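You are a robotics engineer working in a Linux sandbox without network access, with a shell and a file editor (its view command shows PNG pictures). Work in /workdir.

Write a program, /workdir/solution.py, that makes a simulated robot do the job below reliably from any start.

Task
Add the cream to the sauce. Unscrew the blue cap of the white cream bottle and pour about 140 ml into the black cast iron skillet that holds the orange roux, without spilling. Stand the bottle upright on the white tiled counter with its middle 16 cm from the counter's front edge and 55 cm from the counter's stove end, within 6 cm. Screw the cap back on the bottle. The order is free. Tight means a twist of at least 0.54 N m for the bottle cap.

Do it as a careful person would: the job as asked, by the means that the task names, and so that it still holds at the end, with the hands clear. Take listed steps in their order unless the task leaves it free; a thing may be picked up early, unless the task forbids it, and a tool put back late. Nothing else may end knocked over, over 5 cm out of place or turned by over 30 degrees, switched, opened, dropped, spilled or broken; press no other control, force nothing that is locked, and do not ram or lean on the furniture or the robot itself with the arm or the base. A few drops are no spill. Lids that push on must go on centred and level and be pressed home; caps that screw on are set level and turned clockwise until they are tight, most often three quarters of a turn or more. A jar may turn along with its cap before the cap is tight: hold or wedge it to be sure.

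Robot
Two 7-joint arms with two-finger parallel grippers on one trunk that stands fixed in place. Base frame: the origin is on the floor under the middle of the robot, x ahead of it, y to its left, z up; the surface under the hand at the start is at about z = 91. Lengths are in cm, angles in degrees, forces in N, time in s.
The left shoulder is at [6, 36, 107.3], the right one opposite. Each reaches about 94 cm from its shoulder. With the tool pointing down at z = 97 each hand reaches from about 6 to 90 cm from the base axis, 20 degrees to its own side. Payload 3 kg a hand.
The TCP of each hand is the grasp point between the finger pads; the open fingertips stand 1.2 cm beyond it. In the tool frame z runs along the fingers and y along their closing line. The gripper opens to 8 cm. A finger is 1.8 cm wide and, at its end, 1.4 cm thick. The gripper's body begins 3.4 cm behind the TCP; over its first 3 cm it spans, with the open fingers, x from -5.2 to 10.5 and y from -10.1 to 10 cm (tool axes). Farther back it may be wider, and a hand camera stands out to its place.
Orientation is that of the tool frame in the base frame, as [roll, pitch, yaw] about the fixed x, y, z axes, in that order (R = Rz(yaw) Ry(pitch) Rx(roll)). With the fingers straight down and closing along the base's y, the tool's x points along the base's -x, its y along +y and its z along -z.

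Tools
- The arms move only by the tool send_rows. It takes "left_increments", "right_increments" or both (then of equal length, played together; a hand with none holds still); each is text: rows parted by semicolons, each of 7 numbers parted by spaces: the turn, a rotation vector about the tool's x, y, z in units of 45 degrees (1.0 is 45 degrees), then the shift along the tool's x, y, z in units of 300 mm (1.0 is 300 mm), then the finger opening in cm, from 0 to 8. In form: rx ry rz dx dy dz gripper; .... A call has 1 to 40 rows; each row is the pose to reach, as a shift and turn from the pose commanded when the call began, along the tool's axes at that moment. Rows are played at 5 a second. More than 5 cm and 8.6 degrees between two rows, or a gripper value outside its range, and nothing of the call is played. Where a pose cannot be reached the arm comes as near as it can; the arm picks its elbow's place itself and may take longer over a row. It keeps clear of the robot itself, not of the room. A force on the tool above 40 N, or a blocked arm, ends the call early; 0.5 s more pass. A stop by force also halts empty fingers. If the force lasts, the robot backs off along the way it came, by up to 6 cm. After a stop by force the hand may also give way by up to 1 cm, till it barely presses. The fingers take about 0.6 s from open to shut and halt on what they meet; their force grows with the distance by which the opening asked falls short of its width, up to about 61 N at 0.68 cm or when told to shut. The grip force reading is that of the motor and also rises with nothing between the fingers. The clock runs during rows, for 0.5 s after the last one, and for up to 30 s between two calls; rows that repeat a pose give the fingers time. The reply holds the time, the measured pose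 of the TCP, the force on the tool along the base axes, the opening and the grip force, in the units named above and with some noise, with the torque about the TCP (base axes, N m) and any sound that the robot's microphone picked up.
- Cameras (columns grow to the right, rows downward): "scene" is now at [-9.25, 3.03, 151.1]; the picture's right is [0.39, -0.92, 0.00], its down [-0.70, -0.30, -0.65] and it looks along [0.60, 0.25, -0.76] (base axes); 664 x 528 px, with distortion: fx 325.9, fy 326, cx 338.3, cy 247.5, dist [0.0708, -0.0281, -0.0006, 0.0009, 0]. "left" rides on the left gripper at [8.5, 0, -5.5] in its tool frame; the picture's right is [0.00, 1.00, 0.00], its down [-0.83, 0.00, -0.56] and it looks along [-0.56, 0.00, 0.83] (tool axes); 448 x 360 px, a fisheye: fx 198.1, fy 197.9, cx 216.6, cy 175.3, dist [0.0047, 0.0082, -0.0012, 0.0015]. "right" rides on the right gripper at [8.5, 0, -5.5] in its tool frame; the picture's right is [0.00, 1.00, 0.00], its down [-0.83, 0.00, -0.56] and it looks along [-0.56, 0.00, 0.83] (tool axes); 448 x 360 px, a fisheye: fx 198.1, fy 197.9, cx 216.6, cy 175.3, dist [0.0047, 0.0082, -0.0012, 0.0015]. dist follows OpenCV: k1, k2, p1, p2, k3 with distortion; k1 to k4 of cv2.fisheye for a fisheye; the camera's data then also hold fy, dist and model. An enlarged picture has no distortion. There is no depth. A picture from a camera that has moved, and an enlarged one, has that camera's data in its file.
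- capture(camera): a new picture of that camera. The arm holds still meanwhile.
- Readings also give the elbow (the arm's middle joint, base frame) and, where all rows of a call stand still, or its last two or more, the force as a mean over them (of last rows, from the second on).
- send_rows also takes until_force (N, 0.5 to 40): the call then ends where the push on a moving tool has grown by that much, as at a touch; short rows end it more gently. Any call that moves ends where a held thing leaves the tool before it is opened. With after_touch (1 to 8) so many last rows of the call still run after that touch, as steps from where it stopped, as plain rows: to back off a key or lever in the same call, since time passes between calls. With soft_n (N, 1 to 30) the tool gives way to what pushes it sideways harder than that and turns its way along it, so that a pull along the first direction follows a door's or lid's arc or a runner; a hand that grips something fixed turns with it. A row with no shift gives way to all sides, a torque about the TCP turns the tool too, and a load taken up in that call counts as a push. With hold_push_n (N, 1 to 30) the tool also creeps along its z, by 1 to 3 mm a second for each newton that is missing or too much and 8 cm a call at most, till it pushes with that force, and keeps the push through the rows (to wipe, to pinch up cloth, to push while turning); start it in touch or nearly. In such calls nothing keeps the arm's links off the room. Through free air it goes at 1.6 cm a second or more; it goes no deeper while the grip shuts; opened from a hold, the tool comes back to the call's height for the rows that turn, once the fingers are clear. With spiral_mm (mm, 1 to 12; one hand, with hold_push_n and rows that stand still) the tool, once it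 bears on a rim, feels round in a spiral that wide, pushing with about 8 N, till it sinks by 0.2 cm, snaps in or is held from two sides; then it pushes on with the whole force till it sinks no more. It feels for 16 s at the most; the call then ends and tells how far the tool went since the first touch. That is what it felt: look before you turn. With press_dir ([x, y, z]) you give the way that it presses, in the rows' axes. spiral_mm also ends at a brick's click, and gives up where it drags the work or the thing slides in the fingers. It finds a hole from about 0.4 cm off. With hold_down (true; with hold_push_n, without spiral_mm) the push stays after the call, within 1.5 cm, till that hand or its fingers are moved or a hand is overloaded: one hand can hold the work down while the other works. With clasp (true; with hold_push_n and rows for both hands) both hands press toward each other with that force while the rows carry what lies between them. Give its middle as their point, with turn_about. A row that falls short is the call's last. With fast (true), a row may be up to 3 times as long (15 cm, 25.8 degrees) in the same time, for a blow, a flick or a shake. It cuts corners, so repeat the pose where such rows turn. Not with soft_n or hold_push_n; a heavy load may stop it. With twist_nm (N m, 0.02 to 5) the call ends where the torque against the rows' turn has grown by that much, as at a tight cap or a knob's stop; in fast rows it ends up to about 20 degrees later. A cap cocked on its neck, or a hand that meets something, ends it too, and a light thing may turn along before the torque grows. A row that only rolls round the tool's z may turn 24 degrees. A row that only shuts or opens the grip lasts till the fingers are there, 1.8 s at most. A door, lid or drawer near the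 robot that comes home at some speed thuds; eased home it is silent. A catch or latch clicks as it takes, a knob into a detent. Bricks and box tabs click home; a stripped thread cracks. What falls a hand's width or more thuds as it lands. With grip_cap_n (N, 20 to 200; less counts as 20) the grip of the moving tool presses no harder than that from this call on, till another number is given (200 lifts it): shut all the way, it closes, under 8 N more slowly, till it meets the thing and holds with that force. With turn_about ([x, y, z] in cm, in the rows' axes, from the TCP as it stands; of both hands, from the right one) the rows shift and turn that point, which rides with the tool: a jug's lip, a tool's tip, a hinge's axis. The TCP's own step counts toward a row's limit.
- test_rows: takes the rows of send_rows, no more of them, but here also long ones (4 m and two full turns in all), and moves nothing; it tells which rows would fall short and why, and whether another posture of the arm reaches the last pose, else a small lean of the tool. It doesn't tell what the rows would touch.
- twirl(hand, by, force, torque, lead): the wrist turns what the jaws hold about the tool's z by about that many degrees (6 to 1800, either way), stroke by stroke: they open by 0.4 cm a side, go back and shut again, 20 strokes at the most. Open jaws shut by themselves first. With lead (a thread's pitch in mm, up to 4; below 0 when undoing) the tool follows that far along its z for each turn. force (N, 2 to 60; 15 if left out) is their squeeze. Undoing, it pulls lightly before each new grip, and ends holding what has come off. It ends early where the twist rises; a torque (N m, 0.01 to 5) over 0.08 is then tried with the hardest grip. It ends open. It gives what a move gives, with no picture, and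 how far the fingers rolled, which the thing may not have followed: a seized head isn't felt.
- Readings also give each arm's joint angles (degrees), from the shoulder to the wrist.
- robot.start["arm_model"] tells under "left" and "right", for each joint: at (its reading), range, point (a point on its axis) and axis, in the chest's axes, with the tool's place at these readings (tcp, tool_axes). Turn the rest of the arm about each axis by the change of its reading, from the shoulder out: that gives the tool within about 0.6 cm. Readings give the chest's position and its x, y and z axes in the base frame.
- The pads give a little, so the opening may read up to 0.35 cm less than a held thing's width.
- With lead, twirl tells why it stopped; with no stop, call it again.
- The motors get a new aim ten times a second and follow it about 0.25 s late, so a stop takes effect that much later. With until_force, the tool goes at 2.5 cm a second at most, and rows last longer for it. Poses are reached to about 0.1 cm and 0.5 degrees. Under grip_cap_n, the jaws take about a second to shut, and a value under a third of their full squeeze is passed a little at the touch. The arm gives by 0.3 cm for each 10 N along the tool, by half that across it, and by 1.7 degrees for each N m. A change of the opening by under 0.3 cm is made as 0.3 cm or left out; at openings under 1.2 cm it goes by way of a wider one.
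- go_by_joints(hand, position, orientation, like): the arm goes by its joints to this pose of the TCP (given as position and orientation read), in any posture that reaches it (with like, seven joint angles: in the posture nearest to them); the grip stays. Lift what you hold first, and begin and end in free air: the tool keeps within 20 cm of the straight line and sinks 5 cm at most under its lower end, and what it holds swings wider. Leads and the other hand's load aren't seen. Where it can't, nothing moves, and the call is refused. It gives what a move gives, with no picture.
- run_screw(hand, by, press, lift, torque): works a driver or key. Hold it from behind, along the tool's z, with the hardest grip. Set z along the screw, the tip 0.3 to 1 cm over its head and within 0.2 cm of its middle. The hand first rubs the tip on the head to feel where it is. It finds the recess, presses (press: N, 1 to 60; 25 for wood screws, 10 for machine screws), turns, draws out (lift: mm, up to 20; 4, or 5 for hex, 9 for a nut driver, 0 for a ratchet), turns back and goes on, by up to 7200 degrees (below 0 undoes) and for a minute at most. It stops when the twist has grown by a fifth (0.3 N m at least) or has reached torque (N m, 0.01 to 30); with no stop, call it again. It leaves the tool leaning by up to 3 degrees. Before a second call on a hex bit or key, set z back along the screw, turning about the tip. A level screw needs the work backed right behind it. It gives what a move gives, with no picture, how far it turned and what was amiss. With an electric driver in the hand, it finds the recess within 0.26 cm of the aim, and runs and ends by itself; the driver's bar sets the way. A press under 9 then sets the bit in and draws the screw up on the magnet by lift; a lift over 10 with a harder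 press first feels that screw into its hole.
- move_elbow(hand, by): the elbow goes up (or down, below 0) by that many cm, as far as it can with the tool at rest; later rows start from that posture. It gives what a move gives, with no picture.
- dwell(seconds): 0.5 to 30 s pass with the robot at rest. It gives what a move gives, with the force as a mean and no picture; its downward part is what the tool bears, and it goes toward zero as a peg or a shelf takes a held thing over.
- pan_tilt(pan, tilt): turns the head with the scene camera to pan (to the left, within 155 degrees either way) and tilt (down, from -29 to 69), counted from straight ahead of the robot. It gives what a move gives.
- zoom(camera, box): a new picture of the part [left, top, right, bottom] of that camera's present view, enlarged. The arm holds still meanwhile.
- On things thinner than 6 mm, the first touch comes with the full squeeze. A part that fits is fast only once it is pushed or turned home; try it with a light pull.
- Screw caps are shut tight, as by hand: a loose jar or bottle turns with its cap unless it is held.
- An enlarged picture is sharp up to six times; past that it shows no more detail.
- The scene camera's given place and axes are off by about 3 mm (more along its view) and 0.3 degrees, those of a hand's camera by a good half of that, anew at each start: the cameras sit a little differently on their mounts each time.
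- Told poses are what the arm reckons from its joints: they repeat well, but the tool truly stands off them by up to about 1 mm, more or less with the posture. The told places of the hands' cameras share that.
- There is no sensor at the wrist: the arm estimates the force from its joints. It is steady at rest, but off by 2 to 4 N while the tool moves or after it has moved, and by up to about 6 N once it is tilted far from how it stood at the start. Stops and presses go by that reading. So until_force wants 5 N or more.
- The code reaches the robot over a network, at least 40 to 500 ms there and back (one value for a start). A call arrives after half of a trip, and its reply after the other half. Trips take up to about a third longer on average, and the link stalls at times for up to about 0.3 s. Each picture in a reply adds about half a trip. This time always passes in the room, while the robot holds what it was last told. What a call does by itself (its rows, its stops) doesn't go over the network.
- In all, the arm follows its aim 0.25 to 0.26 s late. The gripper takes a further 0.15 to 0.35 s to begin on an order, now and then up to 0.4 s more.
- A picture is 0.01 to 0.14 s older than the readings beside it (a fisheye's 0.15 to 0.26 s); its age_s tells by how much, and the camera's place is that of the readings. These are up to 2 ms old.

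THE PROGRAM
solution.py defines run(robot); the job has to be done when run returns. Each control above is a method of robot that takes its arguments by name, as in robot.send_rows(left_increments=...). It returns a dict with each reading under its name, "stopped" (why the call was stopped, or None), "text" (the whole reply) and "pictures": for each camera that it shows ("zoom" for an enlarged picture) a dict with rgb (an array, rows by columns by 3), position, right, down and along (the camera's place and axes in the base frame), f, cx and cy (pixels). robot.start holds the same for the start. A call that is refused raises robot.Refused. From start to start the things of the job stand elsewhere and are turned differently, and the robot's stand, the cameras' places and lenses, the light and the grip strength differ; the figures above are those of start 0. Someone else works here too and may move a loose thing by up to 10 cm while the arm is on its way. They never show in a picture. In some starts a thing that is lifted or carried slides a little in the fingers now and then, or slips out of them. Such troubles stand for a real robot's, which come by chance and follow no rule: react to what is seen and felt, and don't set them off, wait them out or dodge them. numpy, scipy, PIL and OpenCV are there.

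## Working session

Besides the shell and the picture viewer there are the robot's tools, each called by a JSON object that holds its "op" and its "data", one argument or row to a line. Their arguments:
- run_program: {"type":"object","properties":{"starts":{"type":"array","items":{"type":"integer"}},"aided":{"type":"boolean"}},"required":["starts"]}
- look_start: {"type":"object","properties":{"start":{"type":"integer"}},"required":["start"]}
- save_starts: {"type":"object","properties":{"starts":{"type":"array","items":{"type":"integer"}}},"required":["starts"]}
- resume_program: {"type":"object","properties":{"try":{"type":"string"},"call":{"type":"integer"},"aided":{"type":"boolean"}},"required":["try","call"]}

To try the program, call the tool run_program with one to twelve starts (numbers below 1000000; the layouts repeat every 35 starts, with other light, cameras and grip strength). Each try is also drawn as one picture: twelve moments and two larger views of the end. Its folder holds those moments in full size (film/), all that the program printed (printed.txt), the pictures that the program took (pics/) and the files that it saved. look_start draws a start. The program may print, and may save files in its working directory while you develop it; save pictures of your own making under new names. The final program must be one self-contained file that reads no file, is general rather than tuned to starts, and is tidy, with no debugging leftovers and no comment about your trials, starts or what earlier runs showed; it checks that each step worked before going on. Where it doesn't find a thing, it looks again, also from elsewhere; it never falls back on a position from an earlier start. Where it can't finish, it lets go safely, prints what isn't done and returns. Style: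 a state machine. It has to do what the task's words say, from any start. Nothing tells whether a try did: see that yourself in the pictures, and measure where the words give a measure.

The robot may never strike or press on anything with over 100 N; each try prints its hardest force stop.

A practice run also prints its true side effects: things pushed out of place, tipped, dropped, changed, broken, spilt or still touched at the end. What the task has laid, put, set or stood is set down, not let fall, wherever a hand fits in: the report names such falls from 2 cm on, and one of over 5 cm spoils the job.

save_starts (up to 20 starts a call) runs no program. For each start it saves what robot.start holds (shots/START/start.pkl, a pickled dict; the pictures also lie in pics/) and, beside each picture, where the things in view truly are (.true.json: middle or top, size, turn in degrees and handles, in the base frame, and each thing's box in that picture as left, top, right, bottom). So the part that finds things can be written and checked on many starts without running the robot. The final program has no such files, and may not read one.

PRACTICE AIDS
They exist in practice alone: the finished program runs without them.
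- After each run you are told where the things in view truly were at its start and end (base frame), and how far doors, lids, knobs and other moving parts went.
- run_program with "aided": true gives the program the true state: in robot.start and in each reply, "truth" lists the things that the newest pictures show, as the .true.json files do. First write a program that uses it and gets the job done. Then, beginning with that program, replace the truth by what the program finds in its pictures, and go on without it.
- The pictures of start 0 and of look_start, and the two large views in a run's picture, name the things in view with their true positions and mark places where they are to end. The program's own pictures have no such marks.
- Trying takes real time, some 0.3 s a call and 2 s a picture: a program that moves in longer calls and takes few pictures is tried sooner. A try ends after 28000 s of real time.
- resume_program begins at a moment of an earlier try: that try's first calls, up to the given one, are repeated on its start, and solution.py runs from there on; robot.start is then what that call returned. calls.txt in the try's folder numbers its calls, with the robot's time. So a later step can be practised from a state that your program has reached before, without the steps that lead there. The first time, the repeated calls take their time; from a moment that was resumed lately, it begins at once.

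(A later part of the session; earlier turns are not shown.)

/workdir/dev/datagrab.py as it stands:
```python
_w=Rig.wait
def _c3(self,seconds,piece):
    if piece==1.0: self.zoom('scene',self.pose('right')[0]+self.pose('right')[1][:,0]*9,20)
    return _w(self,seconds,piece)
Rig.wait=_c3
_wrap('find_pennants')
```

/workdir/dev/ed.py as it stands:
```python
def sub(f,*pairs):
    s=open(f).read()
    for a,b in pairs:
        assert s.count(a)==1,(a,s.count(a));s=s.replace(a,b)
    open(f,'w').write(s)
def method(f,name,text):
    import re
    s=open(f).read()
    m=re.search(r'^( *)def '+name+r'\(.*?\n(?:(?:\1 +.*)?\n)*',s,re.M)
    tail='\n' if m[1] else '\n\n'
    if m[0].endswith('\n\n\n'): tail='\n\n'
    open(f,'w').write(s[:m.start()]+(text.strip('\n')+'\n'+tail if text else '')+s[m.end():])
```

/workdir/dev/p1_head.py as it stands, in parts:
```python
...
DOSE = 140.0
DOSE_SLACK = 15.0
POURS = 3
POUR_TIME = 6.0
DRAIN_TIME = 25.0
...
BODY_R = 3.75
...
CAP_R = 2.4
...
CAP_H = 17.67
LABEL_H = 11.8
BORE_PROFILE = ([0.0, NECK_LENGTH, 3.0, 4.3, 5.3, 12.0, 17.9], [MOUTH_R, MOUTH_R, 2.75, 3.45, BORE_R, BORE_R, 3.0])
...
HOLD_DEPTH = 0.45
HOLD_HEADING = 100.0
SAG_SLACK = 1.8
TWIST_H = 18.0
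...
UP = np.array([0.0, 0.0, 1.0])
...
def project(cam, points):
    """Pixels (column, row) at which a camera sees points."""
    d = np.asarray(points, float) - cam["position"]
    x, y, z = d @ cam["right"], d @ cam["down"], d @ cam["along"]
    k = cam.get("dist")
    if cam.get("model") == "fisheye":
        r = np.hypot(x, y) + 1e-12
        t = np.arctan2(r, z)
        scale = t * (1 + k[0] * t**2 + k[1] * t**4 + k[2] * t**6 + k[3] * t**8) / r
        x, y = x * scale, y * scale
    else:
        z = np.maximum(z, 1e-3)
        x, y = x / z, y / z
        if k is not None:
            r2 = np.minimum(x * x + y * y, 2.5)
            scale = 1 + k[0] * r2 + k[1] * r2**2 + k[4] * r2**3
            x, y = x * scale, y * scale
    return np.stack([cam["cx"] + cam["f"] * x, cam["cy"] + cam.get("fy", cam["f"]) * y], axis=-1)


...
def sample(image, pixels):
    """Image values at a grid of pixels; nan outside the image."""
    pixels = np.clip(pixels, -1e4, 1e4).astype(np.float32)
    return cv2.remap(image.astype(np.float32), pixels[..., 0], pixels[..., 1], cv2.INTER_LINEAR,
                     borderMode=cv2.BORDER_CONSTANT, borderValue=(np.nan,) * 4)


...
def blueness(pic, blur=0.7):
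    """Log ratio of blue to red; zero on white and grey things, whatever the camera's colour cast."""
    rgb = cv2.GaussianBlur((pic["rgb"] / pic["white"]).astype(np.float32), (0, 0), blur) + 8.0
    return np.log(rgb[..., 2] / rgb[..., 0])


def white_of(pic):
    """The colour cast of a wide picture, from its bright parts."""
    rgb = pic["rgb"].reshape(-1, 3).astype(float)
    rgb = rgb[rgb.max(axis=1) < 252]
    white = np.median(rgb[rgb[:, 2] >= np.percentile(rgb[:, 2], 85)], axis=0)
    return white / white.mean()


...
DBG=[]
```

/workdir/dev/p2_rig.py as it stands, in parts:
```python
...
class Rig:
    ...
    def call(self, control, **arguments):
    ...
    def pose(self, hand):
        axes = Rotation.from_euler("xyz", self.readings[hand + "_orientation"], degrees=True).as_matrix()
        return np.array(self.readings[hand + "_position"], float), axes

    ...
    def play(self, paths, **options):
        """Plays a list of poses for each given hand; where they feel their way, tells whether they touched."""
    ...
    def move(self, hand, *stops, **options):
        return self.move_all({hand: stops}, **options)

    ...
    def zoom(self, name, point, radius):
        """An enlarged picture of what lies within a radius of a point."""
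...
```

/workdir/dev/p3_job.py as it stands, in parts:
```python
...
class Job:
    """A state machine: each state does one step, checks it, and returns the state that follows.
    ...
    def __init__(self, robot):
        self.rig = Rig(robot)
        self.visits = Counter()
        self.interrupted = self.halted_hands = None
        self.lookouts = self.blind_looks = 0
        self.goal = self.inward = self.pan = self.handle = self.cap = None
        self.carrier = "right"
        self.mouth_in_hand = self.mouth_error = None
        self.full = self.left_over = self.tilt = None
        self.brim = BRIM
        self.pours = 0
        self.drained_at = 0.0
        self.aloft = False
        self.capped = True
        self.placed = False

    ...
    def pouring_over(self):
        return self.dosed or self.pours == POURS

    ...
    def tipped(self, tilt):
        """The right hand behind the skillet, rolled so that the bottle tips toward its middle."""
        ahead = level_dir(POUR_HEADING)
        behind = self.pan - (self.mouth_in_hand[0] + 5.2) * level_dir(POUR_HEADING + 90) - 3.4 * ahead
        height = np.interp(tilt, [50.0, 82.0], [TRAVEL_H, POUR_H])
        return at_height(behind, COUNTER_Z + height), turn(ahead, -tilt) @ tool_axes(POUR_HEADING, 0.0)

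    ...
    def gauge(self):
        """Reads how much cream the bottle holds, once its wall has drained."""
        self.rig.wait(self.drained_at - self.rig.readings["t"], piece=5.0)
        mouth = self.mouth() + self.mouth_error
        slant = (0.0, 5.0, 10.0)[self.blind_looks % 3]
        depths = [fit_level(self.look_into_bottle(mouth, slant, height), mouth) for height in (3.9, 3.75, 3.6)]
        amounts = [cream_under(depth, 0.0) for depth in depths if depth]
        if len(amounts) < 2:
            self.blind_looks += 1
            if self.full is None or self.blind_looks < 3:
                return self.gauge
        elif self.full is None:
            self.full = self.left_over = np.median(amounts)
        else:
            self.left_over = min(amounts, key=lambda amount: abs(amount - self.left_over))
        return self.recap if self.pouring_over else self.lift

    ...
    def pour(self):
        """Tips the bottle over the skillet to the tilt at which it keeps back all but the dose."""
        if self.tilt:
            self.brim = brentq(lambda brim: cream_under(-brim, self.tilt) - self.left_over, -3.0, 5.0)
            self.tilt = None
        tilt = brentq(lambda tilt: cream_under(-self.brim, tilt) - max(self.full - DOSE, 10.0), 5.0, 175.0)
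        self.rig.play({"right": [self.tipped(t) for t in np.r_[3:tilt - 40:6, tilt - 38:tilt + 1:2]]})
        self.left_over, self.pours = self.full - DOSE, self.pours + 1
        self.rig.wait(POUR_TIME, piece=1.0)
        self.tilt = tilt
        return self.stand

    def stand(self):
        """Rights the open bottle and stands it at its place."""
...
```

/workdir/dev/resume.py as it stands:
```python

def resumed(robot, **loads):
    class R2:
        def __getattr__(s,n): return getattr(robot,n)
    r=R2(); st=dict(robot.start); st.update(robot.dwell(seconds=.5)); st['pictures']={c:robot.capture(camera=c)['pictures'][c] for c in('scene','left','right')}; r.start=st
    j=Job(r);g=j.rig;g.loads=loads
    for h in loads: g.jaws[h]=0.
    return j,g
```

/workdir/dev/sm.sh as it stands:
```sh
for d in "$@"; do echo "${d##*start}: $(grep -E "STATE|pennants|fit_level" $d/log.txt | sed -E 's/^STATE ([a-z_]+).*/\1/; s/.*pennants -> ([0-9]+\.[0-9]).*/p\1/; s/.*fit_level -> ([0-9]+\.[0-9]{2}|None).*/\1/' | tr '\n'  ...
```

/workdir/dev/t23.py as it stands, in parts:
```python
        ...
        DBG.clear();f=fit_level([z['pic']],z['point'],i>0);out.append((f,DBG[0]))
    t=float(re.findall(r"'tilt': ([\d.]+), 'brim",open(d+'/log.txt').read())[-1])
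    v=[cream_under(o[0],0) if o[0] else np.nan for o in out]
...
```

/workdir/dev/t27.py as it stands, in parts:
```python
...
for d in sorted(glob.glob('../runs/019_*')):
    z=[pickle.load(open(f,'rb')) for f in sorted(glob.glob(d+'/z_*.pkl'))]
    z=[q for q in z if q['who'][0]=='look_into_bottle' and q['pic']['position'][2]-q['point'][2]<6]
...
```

View /tmp/m.png

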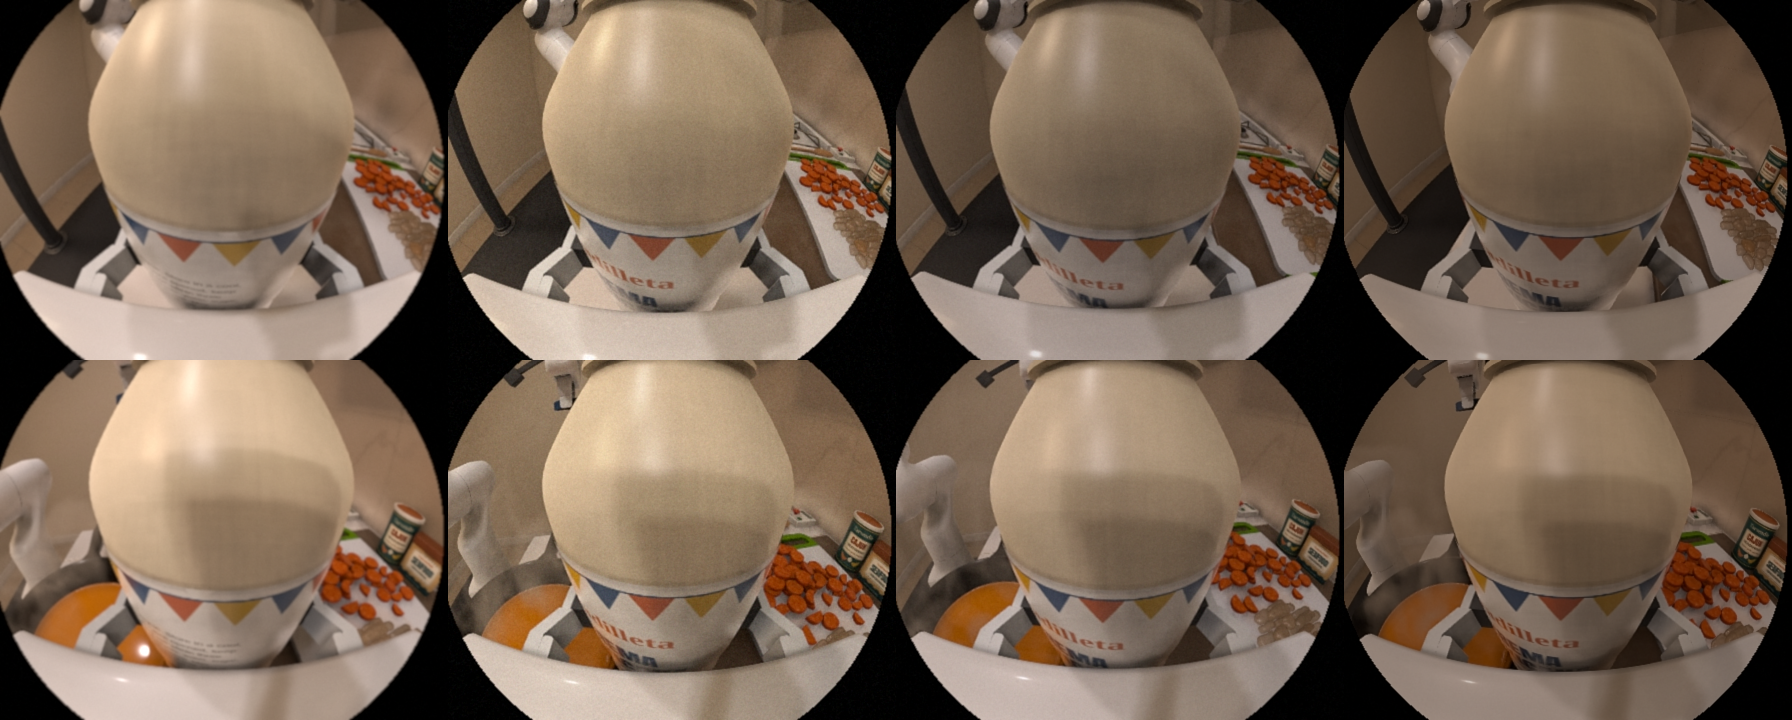

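```bash
cd /workdir/dev; python3 - <<'E'
from ed import *
method('p1_head.py','find_pennants','''
def find_pennants(pic, pose):
    """How far over the fingers the label's band of coloured pennants ends on the held bottle; 0 if unseen."""
    here, axes = pose
    heights = np.arange(0.0, 7.5, 0.05)
    a = np.radians(np.arange(-27.0, 28.0))[:, None]
    wall = here + HOLD_DEPTH * axes[:, 2] + BODY_R * (np.sin(a) * axes[:, 1] - np.cos(a) * axes[:, 2])
    view = sample(blueness(pic, 1.5), project(pic, wall + heights[:, None, None] * axes[:, 0]))
    motley = ndimage.gaussian_filter1d(np.nan_to_num(view.std(axis=1)), 2)
    DBG.append((motley.max(),motley[-15:].max()))
    return heights[motley > 0.09].max(initial=0.0)
''')
E
cat > t28.py <<'E'
from p1_head import *
import pickle,glob,json,re
from PIL import Image
C=np.array([[0,1,0],[-.83,0,-.56],[-.56,0,.83]]).T;C/=np.linalg.norm(C,axis=0)
def load(f):
    p={k:(np.array(v) if isinstance(v,list) else v) for k,v in json.load(open(f[:-4]+'.json')).items()};p['rgb']=np.array(Image.open(f).convert('RGB'));return p
for d in sorted(glob.glob('../runs/022_*')):
    fs=sorted(glob.glob(d+'/pics/*right.png'));w=white_of(load(fs[0]));o=[];DBG.clear()
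    for f in fs[1:8]:
        p=load(f);p['white']=w;ax=np.column_stack([p['right'],p['down'],p['along']])@C.T
        o.append('%.2f'%find_pennants(p,(p['position']-ax@[8.5,0,-5.5],ax)))
    z=[pickle.load(open(f,'rb')) for f in sorted(glob.glob(d+'/z_*.pkl'))];z=[q for q in z if q['who'][0]=='_c3']
    s=open(d+'/log.txt').read()
    print(d[-2:],*o,np.min(DBG,0)[0].round(2),np.max(DBG,0)[1].round(2),[np.degrees(np.arccos(q['poses']['right'][1][2,0])).round(2) for q in z],re.findall(r"'tilt': ([\d.]+), 'brim",s)[-1:])
for d in sorted(glob.glob('../runs/02[12]_*')):
    s=open(d+'/log.txt').read();t=s[s.find('STATE pour'):];t=t[:t.find('STATE stand')]
    print(d[8:],re.findall(r"fit_mouth -> \[ *\S+ +\S+ +([\d.]+)",s)[:4],re.findall(r"(?:send_rows|dwell) t=([\d.]+)",t)[-7:])
E
python3 t28.py
```

```text
35 5.60 5.65 5.65 5.65 5.65 5.65 5.65 0.33 0.03 [] []
36 5.80 5.80 5.80 5.80 5.80 5.80 5.80 0.36 0.03 [] []
37 4.75 4.75 4.75 0.29 0.03 [np.float64(85.1)] ['85.45']
38 5.05 5.05 5.05 0.29 0.04 [np.float64(86.7)] ['86.77']
39 5.55 5.55 5.55 0.38 0.02 [np.float64(90.8)] ['90.98']
40 5.25 5.25 5.25 0.33 0.03 [np.float64(87.2)] ['87.21']
41 5.30 5.30 5.30 0.3 0.03 [np.float64(89.7)] ['89.49']
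42 5.55 5.55 5.55 0.31 0.03 [np.float64(87.0)] ['86.92']
43 5.70 5.70 5.70 5.70 5.70 5.70 5.70 0.34 0.02 [np.float64(87.9)] ['87.99']
44 5.50 5.50 5.50 0.3 0.03 [np.float64(85.5)] ['85.71']
45 6.00 6.00 6.00 5.50 5.50 5.50 0.32 0.03 [np.float64(89.5)] ['89.67']
46 5.60 5.60 5.60 0.36 0.03 [np.float64(90.3)] ['90.42']
021_start14 ['109.31', '109.29', '109.28', '109.31'] ['108.5', '110.8', '118.5', '120.1', '121.7', '123.3', '124.8']
021_start16 ['109.11', '109.07', '109.12'] ['106.2', '108.8', '117.3', '119.1', '120.8', '122.6', '123.8']
021_start19 ['109.38', '109.33', '109.42'] ['111.6', '115.0', '118.3', '128.0', '130.0', '131.9', '133.9']
021_start21 ['109.41', '109.38', '109.41'] ['106.9', '109.6', '118.3', '120.2', '122.0', '123.7', '125.0']
021_start22 ['109.42', '109.38', '109.44'] ['114.0', '117.1', '120.2', '129.4', '131.3', '133.2', '135.1']
021_start24 ['109.47', '109.43', '109.5'] ['109.6', '112.6', '115.7', '124.8', '126.7', '128.7', '130.6']
021_start28 ['109.34', '109.33', '109.35'] ['108.5', '111.7', '114.8', '124.2', '126.1', '128.0', '129.9']
021_start31 ['108.97', '108.99', '109.03'] ['102.8', '105.4', '113.6', '115.3', '117.0', '118.7', '119.9']
021_start32 ['109.4', '109.49', '109.42'] ['104.2', '106.7', '114.7', '116.3', '118.0', '119.7', '121.0']
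021_start33 ['109.12', '109.05', '109.11'] ['100.7', '103.1', '111.1', '112.7', '114.3', '116.0', '117.4']
021_start34 ['109.51', '109.46', '109.5'] ['104.2', '106.8', '115.2', '116.9', '118.7', '120.4', '121.6']
021_start4 ['109.42', '109.36', '109.43'] ['103.4', '106.0', '114.1', '115.8', '117.5', '119.2', '120.5']
022_start35 ['109.02', '109.03', '109.03', '109.03'] []
022_start36 ['109.24', '109.23', '109.2', '109.26'] []
022_start37 ['109.17', '109.12', '109.15'] ['127.5', '129.9', '131.8', '133.7']
022_start38 ['108.87', '108.87', '108.94'] ['124.3', '126.3', '128.0', '129.7', '130.8']
022_start39 ['109.02', '109.', '109.05'] ['113.6', '115.4', '117.0', '118.6', '119.9']
022_start40 ['109.07', '108.98', '109.04'] ['143.2', '145.7', '147.5', '149.4']
022_start41 ['109.09', '109.06', '109.13'] ['118.5', '120.2', '121.8', '123.4', '124.7']
022_start42 ['109.29', '109.27', '109.31'] ['118.1', '119.8', '121.4', '123.0', '124.4']
022_start43 ['109.14', '109.15', '109.18', '109.13'] ['214.4', '216.2', '217.8', '219.4', '220.7']
022_start44 ['109.31', '109.33', '109.37'] ['117.9', '119.6', '121.2', '122.8', '124.2']
022_start45 ['109.17', '109.16', '109.12', '109.1'] ['166.9', '168.9', '170.6', '172.3', '173.5']
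022_start46 ['109.04', '109.09', '109.18'] ['111.2', '112.9', '114.4', '116.0', '117.4']
```

```bash
cd /workdir/dev; python3 - <<'E'
from ed import *
sub('p1_head.py',("LABEL_H = 11.8","LABEL_H = 12.0"),("SAG_SLACK = 1.8","SAG_SLACK = 2.0"),("POURS = 3\n","LIFTS = 5\n"))
sub('p3_job.py',("        self.pours = 0\n",""),
("self.dosed or self.pours == POURS",'self.dosed or self.visits["lift"] == LIFTS or self.blind_looks >= 6'),
("        self.left_over, self.pours = self.full - DOSE, self.pours + 1\n","        self.left_over = self.full - DOSE\n"),
("            if self.full is None or self.blind_looks < 3:","            if self.blind_looks < (3 if self.dosed else 6):"))
E
cat > dump.py <<'E'
def lift(self):
    if REAL and self.visits['lift']==1: return _lift(self)
    self.track_skillet=lambda:False
    self.pan=np.array([self.goal[0]-5,self.goal[1]-2,95.]);self.sag=lambda:0
    _lift(self)
    self.rig.play({"right": [self.tipped(t) for t in np.r_[3:60:6, 60:90:2]]})
    for t in range(92,118,4): self.rig.play({"right": [self.tipped(t),self.tipped(t+2)]})
    _w(self.rig,4,1.)
_lift=Job.lift;Job.lift=lift
_ga=Job.gauge
def gauge(self):
    r=_ga(self);return self.lift if r==self.recap else r
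Job.gauge=gauge
E
(cat p1_head.py p2_rig.py p3_job.py p9_dev.py datagrab.py dump.py; echo REAL=True) > ../solution.py
```

```text
(no output)
```

{"op": "run_program", "data": {
  "starts": [39,41,42,44],
  "aided": true
}}

```text
start 39: the program ran to its end; ended at 176 s after 77 calls; force stops 0; side effects: crema tipped; spilled 155 ml or g; crema is still touched; crema/cap is still touched; something was spilt; picture: runs/023_start39/film.png
truly, at the start (base frame, cm): crema bottle middle [92.6, -7.9, 101.2], turned -86.0 degrees; cast iron skillet middle [33.9, 9.3, 93.5], turned 92.0 degrees; front counter top [35.0, -47.0, 91.0], turned -90.0 degrees; prep bowl middle [55.5, -44.2, 93.2], turned -60.0 degrees; prep bowl middle [55.9, -28.5, 93.2], turned -90.0 degrees; pasta bowl middle [71.4, -35.3, 94.5], turned -90.0 degrees; garlic clove middle [56.4, -43.4, 91.9], turned 120.0 degrees; garlic clove middle [54.3, -43.8, 91.9], turned -120.0 degrees; garlic clove middle [55.7, -45.4, 91.9], turned 0.0 degrees; pasta bowl middle [71.4, -35.3, 93.3], turned -90.0 degrees; cooker dial middle [66.8, -57.4, 97.7], turned to 0.0 degrees (shut 0.0, open 120.0); glass lid middle [82.2, -57.4, 110.0], turned -90.0 degrees; stoneware crock middle [82.3, -57.4, 101.2], turned -90.0 degrees; prep bowl middle [57.0, -60.5, 93.2], turned -20.0 degrees; shrimp piece middle [68.1, -13.1, 93.6], turned -61.0 degrees; shrimp piece middle [70.2, -13.8, 93.6], turned -115.0 degrees
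truly, at the end (base frame, cm): crema bottle middle [46.9, -27.5, 102.9], turned -150.0 degrees; cast iron skillet middle [33.9, 9.3, 93.5], turned 92.0 degrees; front counter top [35.0, -47.0, 91.0], turned -90.0 degrees; bottle cap middle [38.0, 35.9, 118.6], turned -16.0 degrees; prep bowl middle [55.9, -28.5, 93.2], turned -90.0 degrees; prep bowl middle [55.5, -44.2, 93.2], turned -60.0 degrees; garlic clove middle [56.4, -43.4, 91.9], turned 120.0 degrees; garlic clove middle [55.7, -45.4, 91.9], turned 0.0 degrees; pasta bowl middle [71.4, -35.3, 94.5], turned -90.0 degrees; pasta bowl middle [71.4, -35.3, 93.3], turned -90.0 degrees; shrimp piece middle [68.1, -13.1, 93.6], turned -61.0 degrees; shrimp piece middle [67.4, -10.9, 93.5], turned -102.0 degrees; shrimp piece middle [70.2, -13.8, 93.6], turned -115.0 degrees; shrimp piece middle [68.6, -10.8, 94.5], turned -121.0 degrees; shrimp piece middle [70.9, -12.6, 94.4], turned -104.0 degrees; shrimp piece middle [73.0, -13.6, 93.6], turned -179.0 degrees
truly, parts that move: cooker dial turns from 0 (shut) to 120 (open) degrees: 0 at the start, 0 to 0 on the way, 0 at the end; stove oven dial turns from 0 (shut) to 260 (open) degrees: 0 at the start, 0 to 0 on the way, 0 at the end
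Poured about 129 ml.
Not done: screwing the cap on.
Not done: standing the bottle at its place.

start 41: the program ran to its end; ended at 177 s after 78 calls; force stops 0; side effects: crema tipped; spilled 172 ml or g; crema is still touched; crema/cap is still touched; something was spilt; picture: runs/023_start41/film.png
truly, at the start (base frame, cm): crema bottle middle [92.7, 7.1, 101.2], turned -86.0 degrees; cast iron skillet middle [33.3, 20.8, 93.5], turned 85.0 degrees; front counter top [35.0, -32.0, 91.0], turned -90.0 degrees; glass lid middle [82.2, -42.4, 110.0], turned -90.0 degrees; prep bowl middle [55.5, -29.2, 93.2], turned -60.0 degrees; cooker dial middle [66.8, -42.4, 97.7], turned to 0.0 degrees (shut 0.0, open 120.0); garlic clove middle [56.4, -28.4, 91.9], turned 120.0 degrees; garlic clove middle [54.3, -28.8, 91.9], turned -120.0 degrees; prep bowl middle [55.9, -13.5, 93.2], turned -90.0 degrees; garlic clove middle [55.7, -30.4, 91.9], turned 0.0 degrees; pasta bowl middle [71.4, -20.3, 94.5], turned -90.0 degrees; pasta bowl middle [71.4, -20.3, 93.3], turned -90.0 degrees; sausage slice middle [64.5, 22.6, 93.5], turned -23.0 degrees; stoneware crock middle [82.3, -42.4, 101.2], turned -90.0 degrees; sausage slice middle [67.9, 24.9, 94.1], turned -156.0 degrees; prep bowl middle [57.0, -45.5, 93.2], turned -20.0 degrees
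truly, at the end (base frame, cm): crema bottle middle [46.9, -12.7, 102.8], turned -74.0 degrees; cast iron skillet middle [33.3, 20.8, 93.5], turned 85.0 degrees; front counter top [35.0, -32.0, 91.0], turned -90.0 degrees; bottle cap middle [38.0, 36.0, 118.6], turned -177.0 degrees; prep bowl middle [55.9, -13.5, 93.2], turned -90.0 degrees; prep bowl middle [55.5, -29.2, 93.2], turned -60.0 degrees; garlic clove middle [56.4, -28.4, 91.9], turned 120.0 degrees; garlic clove middle [55.7, -30.4, 91.9], turned 0.0 degrees; pasta bowl middle [71.4, -20.3, 94.5], turned -90.0 degrees; pasta bowl middle [71.4, -20.3, 93.3], turned -90.0 degrees; shrimp piece middle [68.1, 1.9, 93.6], turned -61.0 degrees; shrimp piece middle [67.4, 4.1, 93.5], turned -102.0 degrees; shrimp piece middle [70.2, 1.2, 93.6], turned -115.0 degrees; shrimp piece middle [68.6, 4.2, 94.5], turned -121.0 degrees; shrimp piece middle [70.9, 2.4, 94.4], turned -104.0 degrees; shrimp piece middle [73.0, 1.4, 93.6], turned -179.0 degrees
truly, parts that move: cooker dial turns from 0 (shut) to 120 (open) degrees: 0 at the start, 0 to 0 on the way, 0 at the end
Poured about 134 ml.
Not done: screwing the cap on.
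Not done: standing the bottle at its place.

start 42: the program ran to its end; ended at 179 s after 78 calls; force stops 0; side effects: crema tipped; spilled 216 ml or g; crema is still touched; crema/cap is still touched; something was spilt; picture: runs/023_start42/film.png
truly, at the start (base frame, cm): crema bottle middle [92.6, 2.1, 101.2], turned -86.0 degrees; cast iron skillet middle [35.6, 25.7, 93.5], turned 94.0 degrees; front counter top [35.0, -37.0, 91.0], turned -90.0 degrees; sausage slice middle [64.5, 17.7, 93.5], turned -23.0 degrees; sausage slice middle [67.9, 19.9, 94.1], turned -156.0 degrees; sausage slice middle [69.8, 21.2, 94.7], turned -47.0 degrees; sausage slice middle [67.2, 19.5, 93.4], turned 44.0 degrees; sausage slice middle [67.6, 23.6, 93.4], turned 111.0 degrees; sausage half slice middle [66.1, 15.6, 93.4], turned 100.0 degrees; sausage slice middle [68.8, 15.3, 94.1], turned 3.0 degrees; sausage slice middle [70.2, 18.1, 94.2], turned -64.0 degrees; sausage slice middle [69.1, 27.1, 93.4], turned -173.0 degrees; sausage slice middle [71.5, 24.2, 94.1], turned 70.0 degrees; sausage half slice middle [65.6, 11.2, 93.5], turned -178.0 degrees; sausage slice middle [72.7, 18.9, 94.9], turned -114.0 degrees; sausage slice middle [70.9, 24.5, 93.4], turned -148.0 degrees
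truly, at the end (base frame, cm): crema bottle middle [47.0, -17.5, 102.8], turned -75.0 degrees; cast iron skillet middle [35.6, 25.7, 93.5], turned 94.0 degrees; front counter top [35.0, -37.0, 91.0], turned -90.0 degrees; bottle cap middle [38.1, 36.0, 118.8], turned -177.0 degrees; prep bowl middle [55.9, -18.4, 93.2], turned -90.0 degrees; prep bowl middle [55.5, -34.2, 93.2], turned -60.0 degrees; garlic clove middle [56.5, -33.4, 91.9], turned 120.0 degrees; garlic clove middle [55.7, -35.4, 91.9], turned 0.0 degrees; pasta bowl middle [71.4, -25.3, 94.5], turned -90.0 degrees; pasta bowl middle [71.4, -25.3, 93.3], turned -90.0 degrees; shrimp piece middle [68.1, -3.1, 93.6], turned -61.0 degrees; shrimp piece middle [67.4, -0.8, 93.5], turned -102.0 degrees; shrimp piece middle [70.2, -3.8, 93.6], turned -115.0 degrees; shrimp piece middle [68.6, -0.7, 94.5], turned -121.0 degrees; shrimp piece middle [70.9, -2.6, 94.4], turned -104.0 degrees; shrimp piece middle [73.0, -3.6, 93.6], turned -179.0 degrees
truly, parts that move: cooker dial turns from 0 (shut) to 120 (open) degrees: 0 at the start, 0 to 0 on the way, 0 at the end; stove oven dial turns from 0 (shut) to 260 (open) degrees: 0 at the start, 0 to 0 on the way, 0 at the end
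Poured about 134 ml.
Not done: screwing the cap on.
Not done: standing the bottle at its place.

start 44: the program ran to its end; ended at 179 s after 78 calls; force stops 0; side effects: crema tipped; spilled 248 ml or g; crema is still touched; crema/cap is still touched; something was spilt; picture: runs/023_start44/film.png
truly, at the start (base frame, cm): crema bottle middle [87.7, 2.1, 101.2], turned -86.0 degrees; cast iron skillet middle [26.8, 16.5, 93.5], turned 89.0 degrees; front counter top [30.0, -37.0, 91.0], turned -90.0 degrees; prep bowl middle [50.9, -18.5, 93.2], turned -90.0 degrees; prep bowl middle [50.5, -34.2, 93.2], turned -60.0 degrees; garlic clove middle [49.3, -33.8, 91.9], turned -120.0 degrees; garlic clove middle [51.4, -33.4, 91.9], turned 120.0 degrees; garlic clove middle [50.7, -35.4, 91.9], turned 0.0 degrees; pasta bowl middle [66.4, -25.3, 94.5], turned -90.0 degrees; pasta bowl middle [66.4, -25.3, 93.3], turned -90.0 degrees; cooker dial middle [61.8, -47.4, 97.7], turned to 0.0 degrees (shut 0.0, open 120.0); sausage slice middle [64.8, 21.2, 94.7], turned -47.0 degrees; sausage slice middle [62.9, 19.9, 94.1], turned -156.0 degrees; sausage slice middle [59.5, 17.6, 93.5], turned -23.0 degrees; sausage slice middle [63.8, 15.3, 94.1], turned 3.0 degrees; sausage slice middle [62.2, 19.5, 93.4], turned 44.0 degrees
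truly, at the end (base frame, cm): crema bottle middle [41.7, -17.0, 102.8], turned -75.0 degrees; cast iron skillet middle [26.8, 16.5, 93.5], turned 89.0 degrees; front counter top [30.0, -37.0, 91.0], turned -90.0 degrees; bottle cap middle [38.1, 35.9, 118.7], turned -146.0 degrees; prep bowl middle [51.3, -18.3, 93.2], turned -87.0 degrees; garlic clove middle [49.3, -33.8, 91.9], turned -120.0 degrees; prep bowl middle [50.5, -34.2, 93.2], turned -60.0 degrees; garlic clove middle [51.4, -33.4, 91.9], turned 120.0 degrees; garlic clove middle [50.7, -35.4, 91.9], turned 0.0 degrees; pasta bowl middle [66.4, -25.3, 94.5], turned -90.0 degrees; pasta bowl middle [66.4, -25.3, 93.3], turned -90.0 degrees; shrimp piece middle [63.1, -3.1, 93.6], turned -61.0 degrees; shrimp piece middle [62.4, -0.8, 93.5], turned -102.0 degrees; shrimp piece middle [65.2, -3.8, 93.6], turned -115.0 degrees; shrimp piece middle [63.6, -0.8, 94.5], turned -121.0 degrees; shrimp piece middle [65.9, -2.6, 94.4], turned -104.0 degrees
truly, parts that move: cooker dial turns from 0 (shut) to 120 (open) degrees: 0 at the start, 0 to 0 on the way, 0 at the end
Poured about 129 ml.
Not done: screwing the cap on.
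Not done: standing the bottle at its place.
```

```bash
cd /workdir; bash dev/sm.sh runs/023_*; sed -i 's/^REAL=True/REAL=False/' solution.py
```

```text
39: .. .. gauge 10.77 10.76 10.79 lift p5.3 p5.2 pour stand p5.2 check_hold gauge 13.96 13.97 13.95 lift 
41: .. .. gauge 10.15 10.15 10.14 lift p5.3 p5.2 pour stand p5.2 check_hold gauge 13.41 13.42 13.42 lift 
42: .. .. gauge 9.09 9.08 9.09 lift p5.6 p5.7 pour stand p5.7 check_hold gauge 12.29 12.29 12.29 lift 
44: .. .. gauge 8.54 8.53 8.49 lift p5.6 p5.6 pour stand p5.6 check_hold gauge 11.59 11.57 11.59 lift 
```

{"op": "run_program", "data": {
  "starts": [39,41,42,44],
  "aided": true
}}

```text
start 39: the program ran to its end; ended at 120 s after 48 calls; force stops 0; side effects: crema tipped; spilled 270 ml or g; crema is still touched; crema/cap is still touched; something was spilt; picture: runs/024_start39/film.png
truly, at the start (base frame, cm): crema bottle middle [92.6, -7.9, 101.2], turned -86.0 degrees; cast iron skillet middle [33.9, 9.3, 93.5], turned 92.0 degrees; front counter top [35.0, -47.0, 91.0], turned -90.0 degrees; prep bowl middle [55.5, -44.2, 93.2], turned -60.0 degrees; prep bowl middle [55.9, -28.5, 93.2], turned -90.0 degrees; pasta bowl middle [71.4, -35.3, 94.5], turned -90.0 degrees; garlic clove middle [56.4, -43.4, 91.9], turned 120.0 degrees; garlic clove middle [54.3, -43.8, 91.9], turned -120.0 degrees; garlic clove middle [55.7, -45.4, 91.9], turned 0.0 degrees; pasta bowl middle [71.4, -35.3, 93.3], turned -90.0 degrees; cooker dial middle [66.8, -57.4, 97.7], turned to 0.0 degrees (shut 0.0, open 120.0); glass lid middle [82.2, -57.4, 110.0], turned -90.0 degrees; stoneware crock middle [82.3, -57.4, 101.2], turned -90.0 degrees; prep bowl middle [57.0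, -60.5, 93.2], turned -20.0 degrees; shrimp piece middle [68.1, -13.1, 93.6], turned -61.0 degrees; shrimp piece middle [70.2, -13.8, 93.6], turned -115.0 degrees
truly, at the end (base frame, cm): crema bottle middle [47.0, -27.5, 102.8], turned -143.0 degrees; cast iron skillet middle [33.9, 9.3, 93.5], turned 92.0 degrees; front counter top [35.0, -47.0, 91.0], turned -90.0 degrees; bottle cap middle [37.9, 36.0, 118.5], turned -16.0 degrees; prep bowl middle [55.9, -28.5, 93.2], turned -90.0 degrees; prep bowl middle [55.5, -44.2, 93.2], turned -60.0 degrees; garlic clove middle [56.4, -43.4, 91.9], turned 120.0 degrees; garlic clove middle [55.7, -45.4, 91.9], turned 0.0 degrees; pasta bowl middle [71.4, -35.3, 94.5], turned -90.0 degrees; pasta bowl middle [71.4, -35.3, 93.3], turned -90.0 degrees; shrimp piece middle [68.1, -13.1, 93.6], turned -61.0 degrees; shrimp piece middle [67.4, -10.9, 93.5], turned -102.0 degrees; shrimp piece middle [70.2, -13.8, 93.6], turned -115.0 degrees; shrimp piece middle [68.6, -10.8, 94.5], turned -121.0 degrees; shrimp piece middle [70.9, -12.6, 94.4], turned -104.0 degrees; shrimp piece middle [73.0, -13.6, 93.6], turned -179.0 degrees
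truly, parts that move: cooker dial turns from 0 (shut) to 120 (open) degrees: 0 at the start, 0 to 0 on the way, 0 at the end; stove oven dial turns from 0 (shut) to 260 (open) degrees: 0 at the start, 0 to 0 on the way, 0 at the end
Poured about 0 ml.
Not done: pouring 140 ml.
Not done: screwing the cap on.
Not done: standing the bottle at its place.

start 41: the program ran to its end; ended at 124 s after 49 calls; force stops 0; side effects: crema tipped; spilled 295 ml or g; crema is still touched; crema/cap is still touched; something was spilt; picture: runs/024_start41/film.png
truly, at the start (base frame, cm): crema bottle middle [92.7, 7.1, 101.2], turned -86.0 degrees; cast iron skillet middle [33.3, 20.8, 93.5], turned 85.0 degrees; front counter top [35.0, -32.0, 91.0], turned -90.0 degrees; glass lid middle [82.2, -42.4, 110.0], turned -90.0 degrees; prep bowl middle [55.5, -29.2, 93.2], turned -60.0 degrees; cooker dial middle [66.8, -42.4, 97.7], turned to 0.0 degrees (shut 0.0, open 120.0); garlic clove middle [56.4, -28.4, 91.9], turned 120.0 degrees; garlic clove middle [54.3, -28.8, 91.9], turned -120.0 degrees; prep bowl middle [55.9, -13.5, 93.2], turned -90.0 degrees; garlic clove middle [55.7, -30.4, 91.9], turned 0.0 degrees; pasta bowl middle [71.4, -20.3, 94.5], turned -90.0 degrees; pasta bowl middle [71.4, -20.3, 93.3], turned -90.0 degrees; sausage slice middle [64.5, 22.6, 93.5], turned -23.0 degrees; stoneware crock middle [82.3, -42.4, 101.2], turned -90.0 degrees; sausage slice middle [67.9, 24.9, 94.1], turned -156.0 degrees; prep bowl middle [57.0, -45.5, 93.2], turned -20.0 degrees
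truly, at the end (base frame, cm): crema bottle middle [47.0, -12.8, 102.7], turned -67.0 degrees; cast iron skillet middle [33.3, 20.8, 93.5], turned 85.0 degrees; front counter top [35.0, -32.0, 91.0], turned -90.0 degrees; bottle cap middle [38.2, 36.1, 118.4], turned -174.0 degrees; prep bowl middle [56.0, -13.4, 93.2], turned -89.0 degrees; prep bowl middle [55.5, -29.2, 93.2], turned -60.0 degrees; garlic clove middle [56.4, -28.4, 91.9], turned 120.0 degrees; garlic clove middle [55.7, -30.4, 91.9], turned 0.0 degrees; pasta bowl middle [71.4, -20.3, 94.5], turned -90.0 degrees; pasta bowl middle [71.4, -20.3, 93.3], turned -90.0 degrees; shrimp piece middle [68.1, 1.9, 93.6], turned -61.0 degrees; shrimp piece middle [67.4, 4.1, 93.5], turned -102.0 degrees; shrimp piece middle [70.2, 1.2, 93.6], turned -115.0 degrees; shrimp piece middle [68.6, 4.2, 94.5], turned -121.0 degrees; shrimp piece middle [70.9, 2.4, 94.4], turned -104.0 degrees; shrimp piece middle [73.0, 1.4, 93.6], turned -179.0 degrees
truly, parts that move: cooker dial turns from 0 (shut) to 120 (open) degrees: 0 at the start, 0 to 0 on the way, 0 at the end
Poured about 0 ml.
Not done: pouring 140 ml.
Not done: screwing the cap on.
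Not done: standing the bottle at its place.

start 42: the program ran to its end; ended at 125 s after 49 calls; force stops 0; side effects: crema tipped; spilled 334 ml or g; crema is still touched; crema/cap is still touched; something was spilt; picture: runs/024_start42/film.png
truly, at the start (base frame, cm): crema bottle middle [92.6, 2.1, 101.2], turned -86.0 degrees; cast iron skillet middle [35.6, 25.7, 93.5], turned 94.0 degrees; front counter top [35.0, -37.0, 91.0], turned -90.0 degrees; sausage slice middle [64.5, 17.7, 93.5], turned -23.0 degrees; sausage slice middle [67.9, 19.9, 94.1], turned -156.0 degrees; sausage slice middle [69.8, 21.2, 94.7], turned -47.0 degrees; sausage slice middle [67.2, 19.5, 93.4], turned 44.0 degrees; sausage slice middle [67.6, 23.6, 93.4], turned 111.0 degrees; sausage half slice middle [66.1, 15.6, 93.4], turned 100.0 degrees; sausage slice middle [68.8, 15.3, 94.1], turned 3.0 degrees; sausage slice middle [70.2, 18.1, 94.2], turned -64.0 degrees; sausage slice middle [69.1, 27.1, 93.4], turned -173.0 degrees; sausage slice middle [71.5, 24.2, 94.1], turned 70.0 degrees; sausage half slice middle [65.6, 11.2, 93.5], turned -178.0 degrees; sausage slice middle [72.7, 18.9, 94.9], turned -114.0 degrees; sausage slice middle [70.9, 24.5, 93.4], turned -148.0 degrees
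truly, at the end (base frame, cm): crema bottle middle [46.9, -17.7, 102.8], turned -74.0 degrees; cast iron skillet middle [35.6, 25.7, 93.5], turned 94.0 degrees; front counter top [35.0, -37.0, 91.0], turned -90.0 degrees; bottle cap middle [37.8, 35.9, 118.8], turned -169.0 degrees; prep bowl middle [56.0, -18.4, 93.2], turned -89.0 degrees; prep bowl middle [55.5, -34.2, 93.2], turned -60.0 degrees; garlic clove middle [56.5, -33.4, 91.9], turned 120.0 degrees; garlic clove middle [55.7, -35.4, 91.9], turned 0.0 degrees; pasta bowl middle [71.4, -25.3, 94.5], turned -90.0 degrees; pasta bowl middle [71.4, -25.3, 93.3], turned -90.0 degrees; shrimp piece middle [68.1, -3.1, 93.6], turned -61.0 degrees; shrimp piece middle [67.4, -0.8, 93.5], turned -102.0 degrees; shrimp piece middle [70.2, -3.8, 93.6], turned -115.0 degrees; shrimp piece middle [68.6, -0.7, 94.5], turned -121.0 degrees; shrimp piece middle [70.9, -2.6, 94.4], turned -104.0 degrees; shrimp piece middle [73.0, -3.6, 93.6], turned -179.0 degrees
truly, parts that move: cooker dial turns from 0 (shut) to 120 (open) degrees: 0 at the start, 0 to 0 on the way, 0 at the end; stove oven dial turns from 0 (shut) to 260 (open) degrees: 0 at the start, 0 to 0 on the way, 0 at the end
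Poured about 0 ml.
Not done: pouring 140 ml.
Not done: screwing the cap on.
Not done: standing the bottle at its place.

start 44: the program ran to its end; ended at 125 s after 49 calls; force stops 0; side effects: crema tipped; spilled 357 ml or g; crema is still touched; crema/cap is still touched; something was spilt; picture: runs/024_start44/film.png
truly, at the start (base frame, cm): crema bottle middle [87.7, 2.1, 101.2], turned -86.0 degrees; cast iron skillet middle [26.8, 16.5, 93.5], turned 89.0 degrees; front counter top [30.0, -37.0, 91.0], turned -90.0 degrees; prep bowl middle [50.9, -18.5, 93.2], turned -90.0 degrees; prep bowl middle [50.5, -34.2, 93.2], turned -60.0 degrees; garlic clove middle [49.3, -33.8, 91.9], turned -120.0 degrees; garlic clove middle [51.4, -33.4, 91.9], turned 120.0 degrees; garlic clove middle [50.7, -35.4, 91.9], turned 0.0 degrees; pasta bowl middle [66.4, -25.3, 94.5], turned -90.0 degrees; pasta bowl middle [66.4, -25.3, 93.3], turned -90.0 degrees; cooker dial middle [61.8, -47.4, 97.7], turned to 0.0 degrees (shut 0.0, open 120.0); sausage slice middle [64.8, 21.2, 94.7], turned -47.0 degrees; sausage slice middle [62.9, 19.9, 94.1], turned -156.0 degrees; sausage slice middle [59.5, 17.6, 93.5], turned -23.0 degrees; sausage slice middle [63.8, 15.3, 94.1], turned 3.0 degrees; sausage slice middle [62.2, 19.5, 93.4], turned 44.0 degrees
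truly, at the end (base frame, cm): crema bottle middle [41.8, -17.2, 102.8], turned -74.0 degrees; cast iron skillet middle [26.8, 16.5, 93.5], turned 89.0 degrees; front counter top [30.0, -37.0, 91.0], turned -90.0 degrees; bottle cap middle [38.0, 36.0, 118.9], turned -128.0 degrees; prep bowl middle [51.2, -18.3, 93.2], turned -88.0 degrees; garlic clove middle [49.3, -33.8, 91.9], turned -120.0 degrees; prep bowl middle [50.5, -34.2, 93.2], turned -60.0 degrees; garlic clove middle [51.4, -33.4, 91.9], turned 120.0 degrees; garlic clove middle [50.7, -35.4, 91.9], turned 0.0 degrees; pasta bowl middle [66.4, -25.3, 94.5], turned -90.0 degrees; pasta bowl middle [66.4, -25.3, 93.3], turned -90.0 degrees; shrimp piece middle [63.1, -3.1, 93.6], turned -61.0 degrees; shrimp piece middle [62.4, -0.8, 93.5], turned -102.0 degrees; shrimp piece middle [65.2, -3.8, 93.6], turned -115.0 degrees; shrimp piece middle [63.6, -0.8, 94.5], turned -121.0 degrees; shrimp piece middle [65.9, -2.6, 94.4], turned -104.0 degrees
truly, parts that move: cooker dial turns from 0 (shut) to 120 (open) degrees: 0 at the start, 0 to 0 on the way, 0 at the end
Poured about 0 ml.
Not done: pouring 140 ml.
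Not done: screwing the cap on.
Not done: standing the bottle at its place.
```

```bash
cd /workdir; ls runs/022_start44 | head -30; grep -n "STATE pour" -A22 runs/022_start44/log.txt | cut -c1-200; cd dev; cat > x4.py <<'E'
def run(robot):
    j,g=resumed(robot,left=CAP_R,right=BODY_R)
    j.pan=np.array([26.7,10.4,95.5]);j.handle=89.;j.goal=np.array([33.,-10,91]);j.mouth_in_hand=np.array([11.64,0,.45]);j.mouth_error=np.zeros(3)
    def look(r=9): g.zoom('scene',np.array([34.,8.,99.]),r)
    for i in range(4):
        look();g.call('dwell',seconds=.8)
    look()
    g.move("right", *map(j.tipped, np.linspace(85.5, 0.0, 10)[1:]), step=3.0, swing=6.0)
    g.zoom('scene',g.pose('right')[0]+4*UP,11)
    j.stand()
    g.zoom('scene',np.array([42.,6.,92.]),12);g.zoom('scene',j.pan,20);g.zoom('scene',j.goal+8*UP,13)
E
cat p1_head.py p2_rig.py p3_job.py p9_dev.py resume.py x4.py > ../solution.py
```

```text
calls.txt
film
film.png
log.txt
pics
printed.txt
solution.py
z_001.pkl
z_003.pkl
z_005.pkl
z_017.pkl
z_019.pkl
z_029.pkl
z_031.pkl
z_033.pkl
z_035.pkl
z_046.pkl
z_056.pkl
z_060.pkl
z_062.pkl
z_064.pkl
z_066.pkl
z_067.pkl
z_077.pkl
101:STATE pour 06:33:53 t 111.3 {'cap': array([ 32.69, -10.  , 108.67]), 'mouth_in_hand': array([11.66, -0.03,  0.46]), 'mouth_error': array([-0.07,  0.03,  0.17]), 'full': 348.09, 'left_over': 348.09
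102-  #45 send_rows t=117.9 wall=112 {}
103-       right [42.5, 4.21, 103.95] z [0.18 0.98 0.  ] F [0.6, -0.6, -3.4] T [-0.21, 0.47, 0.24] w 7.16 58.0 q [ 25  -2  10 148 130  67 -60] el [ 12. -32. 139.]
104-  #46 zoom t=None wall=24 {'camera': 'scene', 'box': [287, 142, 507, 317]}
105-  #47 dwell t=119.6 wall=170 {'seconds': 1.0}
106-  #48 dwell t=121.2 wall=105 {'seconds': 1.0}
107-  #49 dwell t=122.8 wall=101 {'seconds': 1.0}
108-  #50 dwell t=124.2 wall=43 {'seconds': 0.8000000000000085}
109-STATE stand 06:43:07 t 124.2 {'cap': array([ 32.69, -10.  , 108.67]), 'mouth_in_hand': array([11.66, -0.03,  0.46]), 'mouth_error': array([-0.07,  0.03,  0.17]), 'full': 348.09, 'left_over': 208.0
110-  #51 send_rows t=128.3 wall=72 {}
111-       right [42.52, 4.28, 106.34] z [ 0.17  0.99 -0.  ] F [0.8, -0.3, -3.0] T [-0.14, 0.49, 0.17] w 7.14 57.6 q [ 27  -5   9 147 129  65  28] el [ 10. -32. 140.]
112-  #52 capture t=None wall=5 {'camera': 'right'}
113-     find_pennants -> 5.0 []
114-  #53 send_rows t=130.8 wall=10 {}
115-       right [32.9, -10.18, 106.64] z [-0.17  0.99 -0.  ] F [0.2, -1.3, -3.6] T [0.0, 0.41, 0.11] w 7.14 57.7 q [ 15 -21  -5 165  90  88  37] el [  2. -38. 140.]
116-  #54 send_rows t=137.4 wall=28 {'until_force': 8}
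117-       right [32.94, -10.14, 97.5] z [-0.17  0.98  0.  ] F [0.8, -1.4, -3.6] T [-0.08, 0.47, 0.28] w 7.14 57.1 q [ 16  -2  -6 162  90  90  20] el [ 13. -35. 139.]
118-       !! ["stopped in row 30 (right hand): the force on the tool changed by as much as was asked; the commanded pose now lies on the row's line, as far along as the tool got"]
119-STATE check_hold 06:45:01 t 137.4 {'cap': array([ 32.69, -10.  , 108.67]), 'mouth_in_hand': array([11.64, -0.03,  0.46]), 'mouth_error': array([-0.07,  0.03,  0.17]), 'full': 348.09, 'left_over': 
120-  #55 send_rows t=140.8 wall=12 {}
121-       left [38.8, -8.66, 113.73] z [-0. -0. -1.] F [-1.2, -1.3, 0.5] T [0.22, 0.12, -0.3] w 4.68 30.9 q [ 26  -1  27 110   1  71  63] el [ 10.  30. 139.]
122-  #56 zoom t=None wall=6 {'camera': 'left', 'box': [145, 47, 287, 162]}
123-     fit_mouth -> [ 32.85  -9.63 109.33] []
```

{"op": "resume_program", "data": {
  "try": "022_start44",
  "call": 45,
  "aided": true
}}

```text
start 44: the program ran to its end; ended at 139 s after 21 calls; force stops 0; side effects: crema is still touched; crema/cap is still touched; picture: runs/025_start44/film.png
truly, at the start (base frame, cm): crema bottle middle [87.7, 2.1, 101.2], turned -86.0 degrees; cast iron skillet middle [26.8, 16.5, 93.5], turned 89.0 degrees; front counter top [30.0, -37.0, 91.0], turned -90.0 degrees; prep bowl middle [50.9, -18.5, 93.2], turned -90.0 degrees; prep bowl middle [50.5, -34.2, 93.2], turned -60.0 degrees; garlic clove middle [49.3, -33.8, 91.9], turned -120.0 degrees; garlic clove middle [51.4, -33.4, 91.9], turned 120.0 degrees; garlic clove middle [50.7, -35.4, 91.9], turned 0.0 degrees; pasta bowl middle [66.4, -25.3, 94.5], turned -90.0 degrees; pasta bowl middle [66.4, -25.3, 93.3], turned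 -90.0 degrees; cooker dial middle [61.8, -47.4, 97.7], turned to 0.0 degrees (shut 0.0, open 120.0); sausage slice middle [64.8, 21.2, 94.7], turned -47.0 degrees; sausage slice middle [62.9, 19.9, 94.1], turned -156.0 degrees; sausage slice middle [59.5, 17.6, 93.5], turned -23.0 degrees; sausage slice middle [63.8, 15.3, 94.1], turned 3.0 degrees; sausage slice middle [62.2, 19.5, 93.4], turned 44.0 degrees
truly, at the end (base frame, cm): crema bottle middle [33.0, -10.0, 100.1], turned -125.0 degrees; cast iron skillet middle [26.8, 16.5, 93.5], turned 89.0 degrees; front counter top [30.0, -37.0, 91.0], turned -90.0 degrees; bottle cap middle [38.1, 36.0, 118.5], turned -147.0 degrees; prep bowl middle [50.9, -18.5, 93.2], turned -90.0 degrees; prep bowl middle [50.5, -34.2, 93.2], turned -60.0 degrees; garlic clove middle [51.4, -33.4, 91.9], turned 120.0 degrees; shrimp piece middle [63.1, -3.1, 93.6], turned -61.0 degrees; shrimp piece middle [62.4, -0.8, 93.5], turned -102.0 degrees; shrimp piece middle [63.6, -0.8, 94.5], turned -121.0 degrees; shrimp piece middle [63.3, 1.1, 93.6], turned 176.0 degrees; shrimp piece middle [62.8, 2.8, 93.5], turned 176.0 degrees; shrimp piece middle [62.0, 4.5, 93.6], turned 179.0 degrees; shrimp piece middle [65.2, -3.8, 93.6], turned -115.0 degrees; shrimp piece middle [65.9, -2.6, 94.4], turned -104.0 degrees; shrimp piece middle [64.6, 1.8, 94.4], turned -173.0 degrees
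truly, parts that move: cooker dial turns from 0 (shut) to 120 (open) degrees: 0 at the start, 0 to 0 on the way, 0 at the end
```

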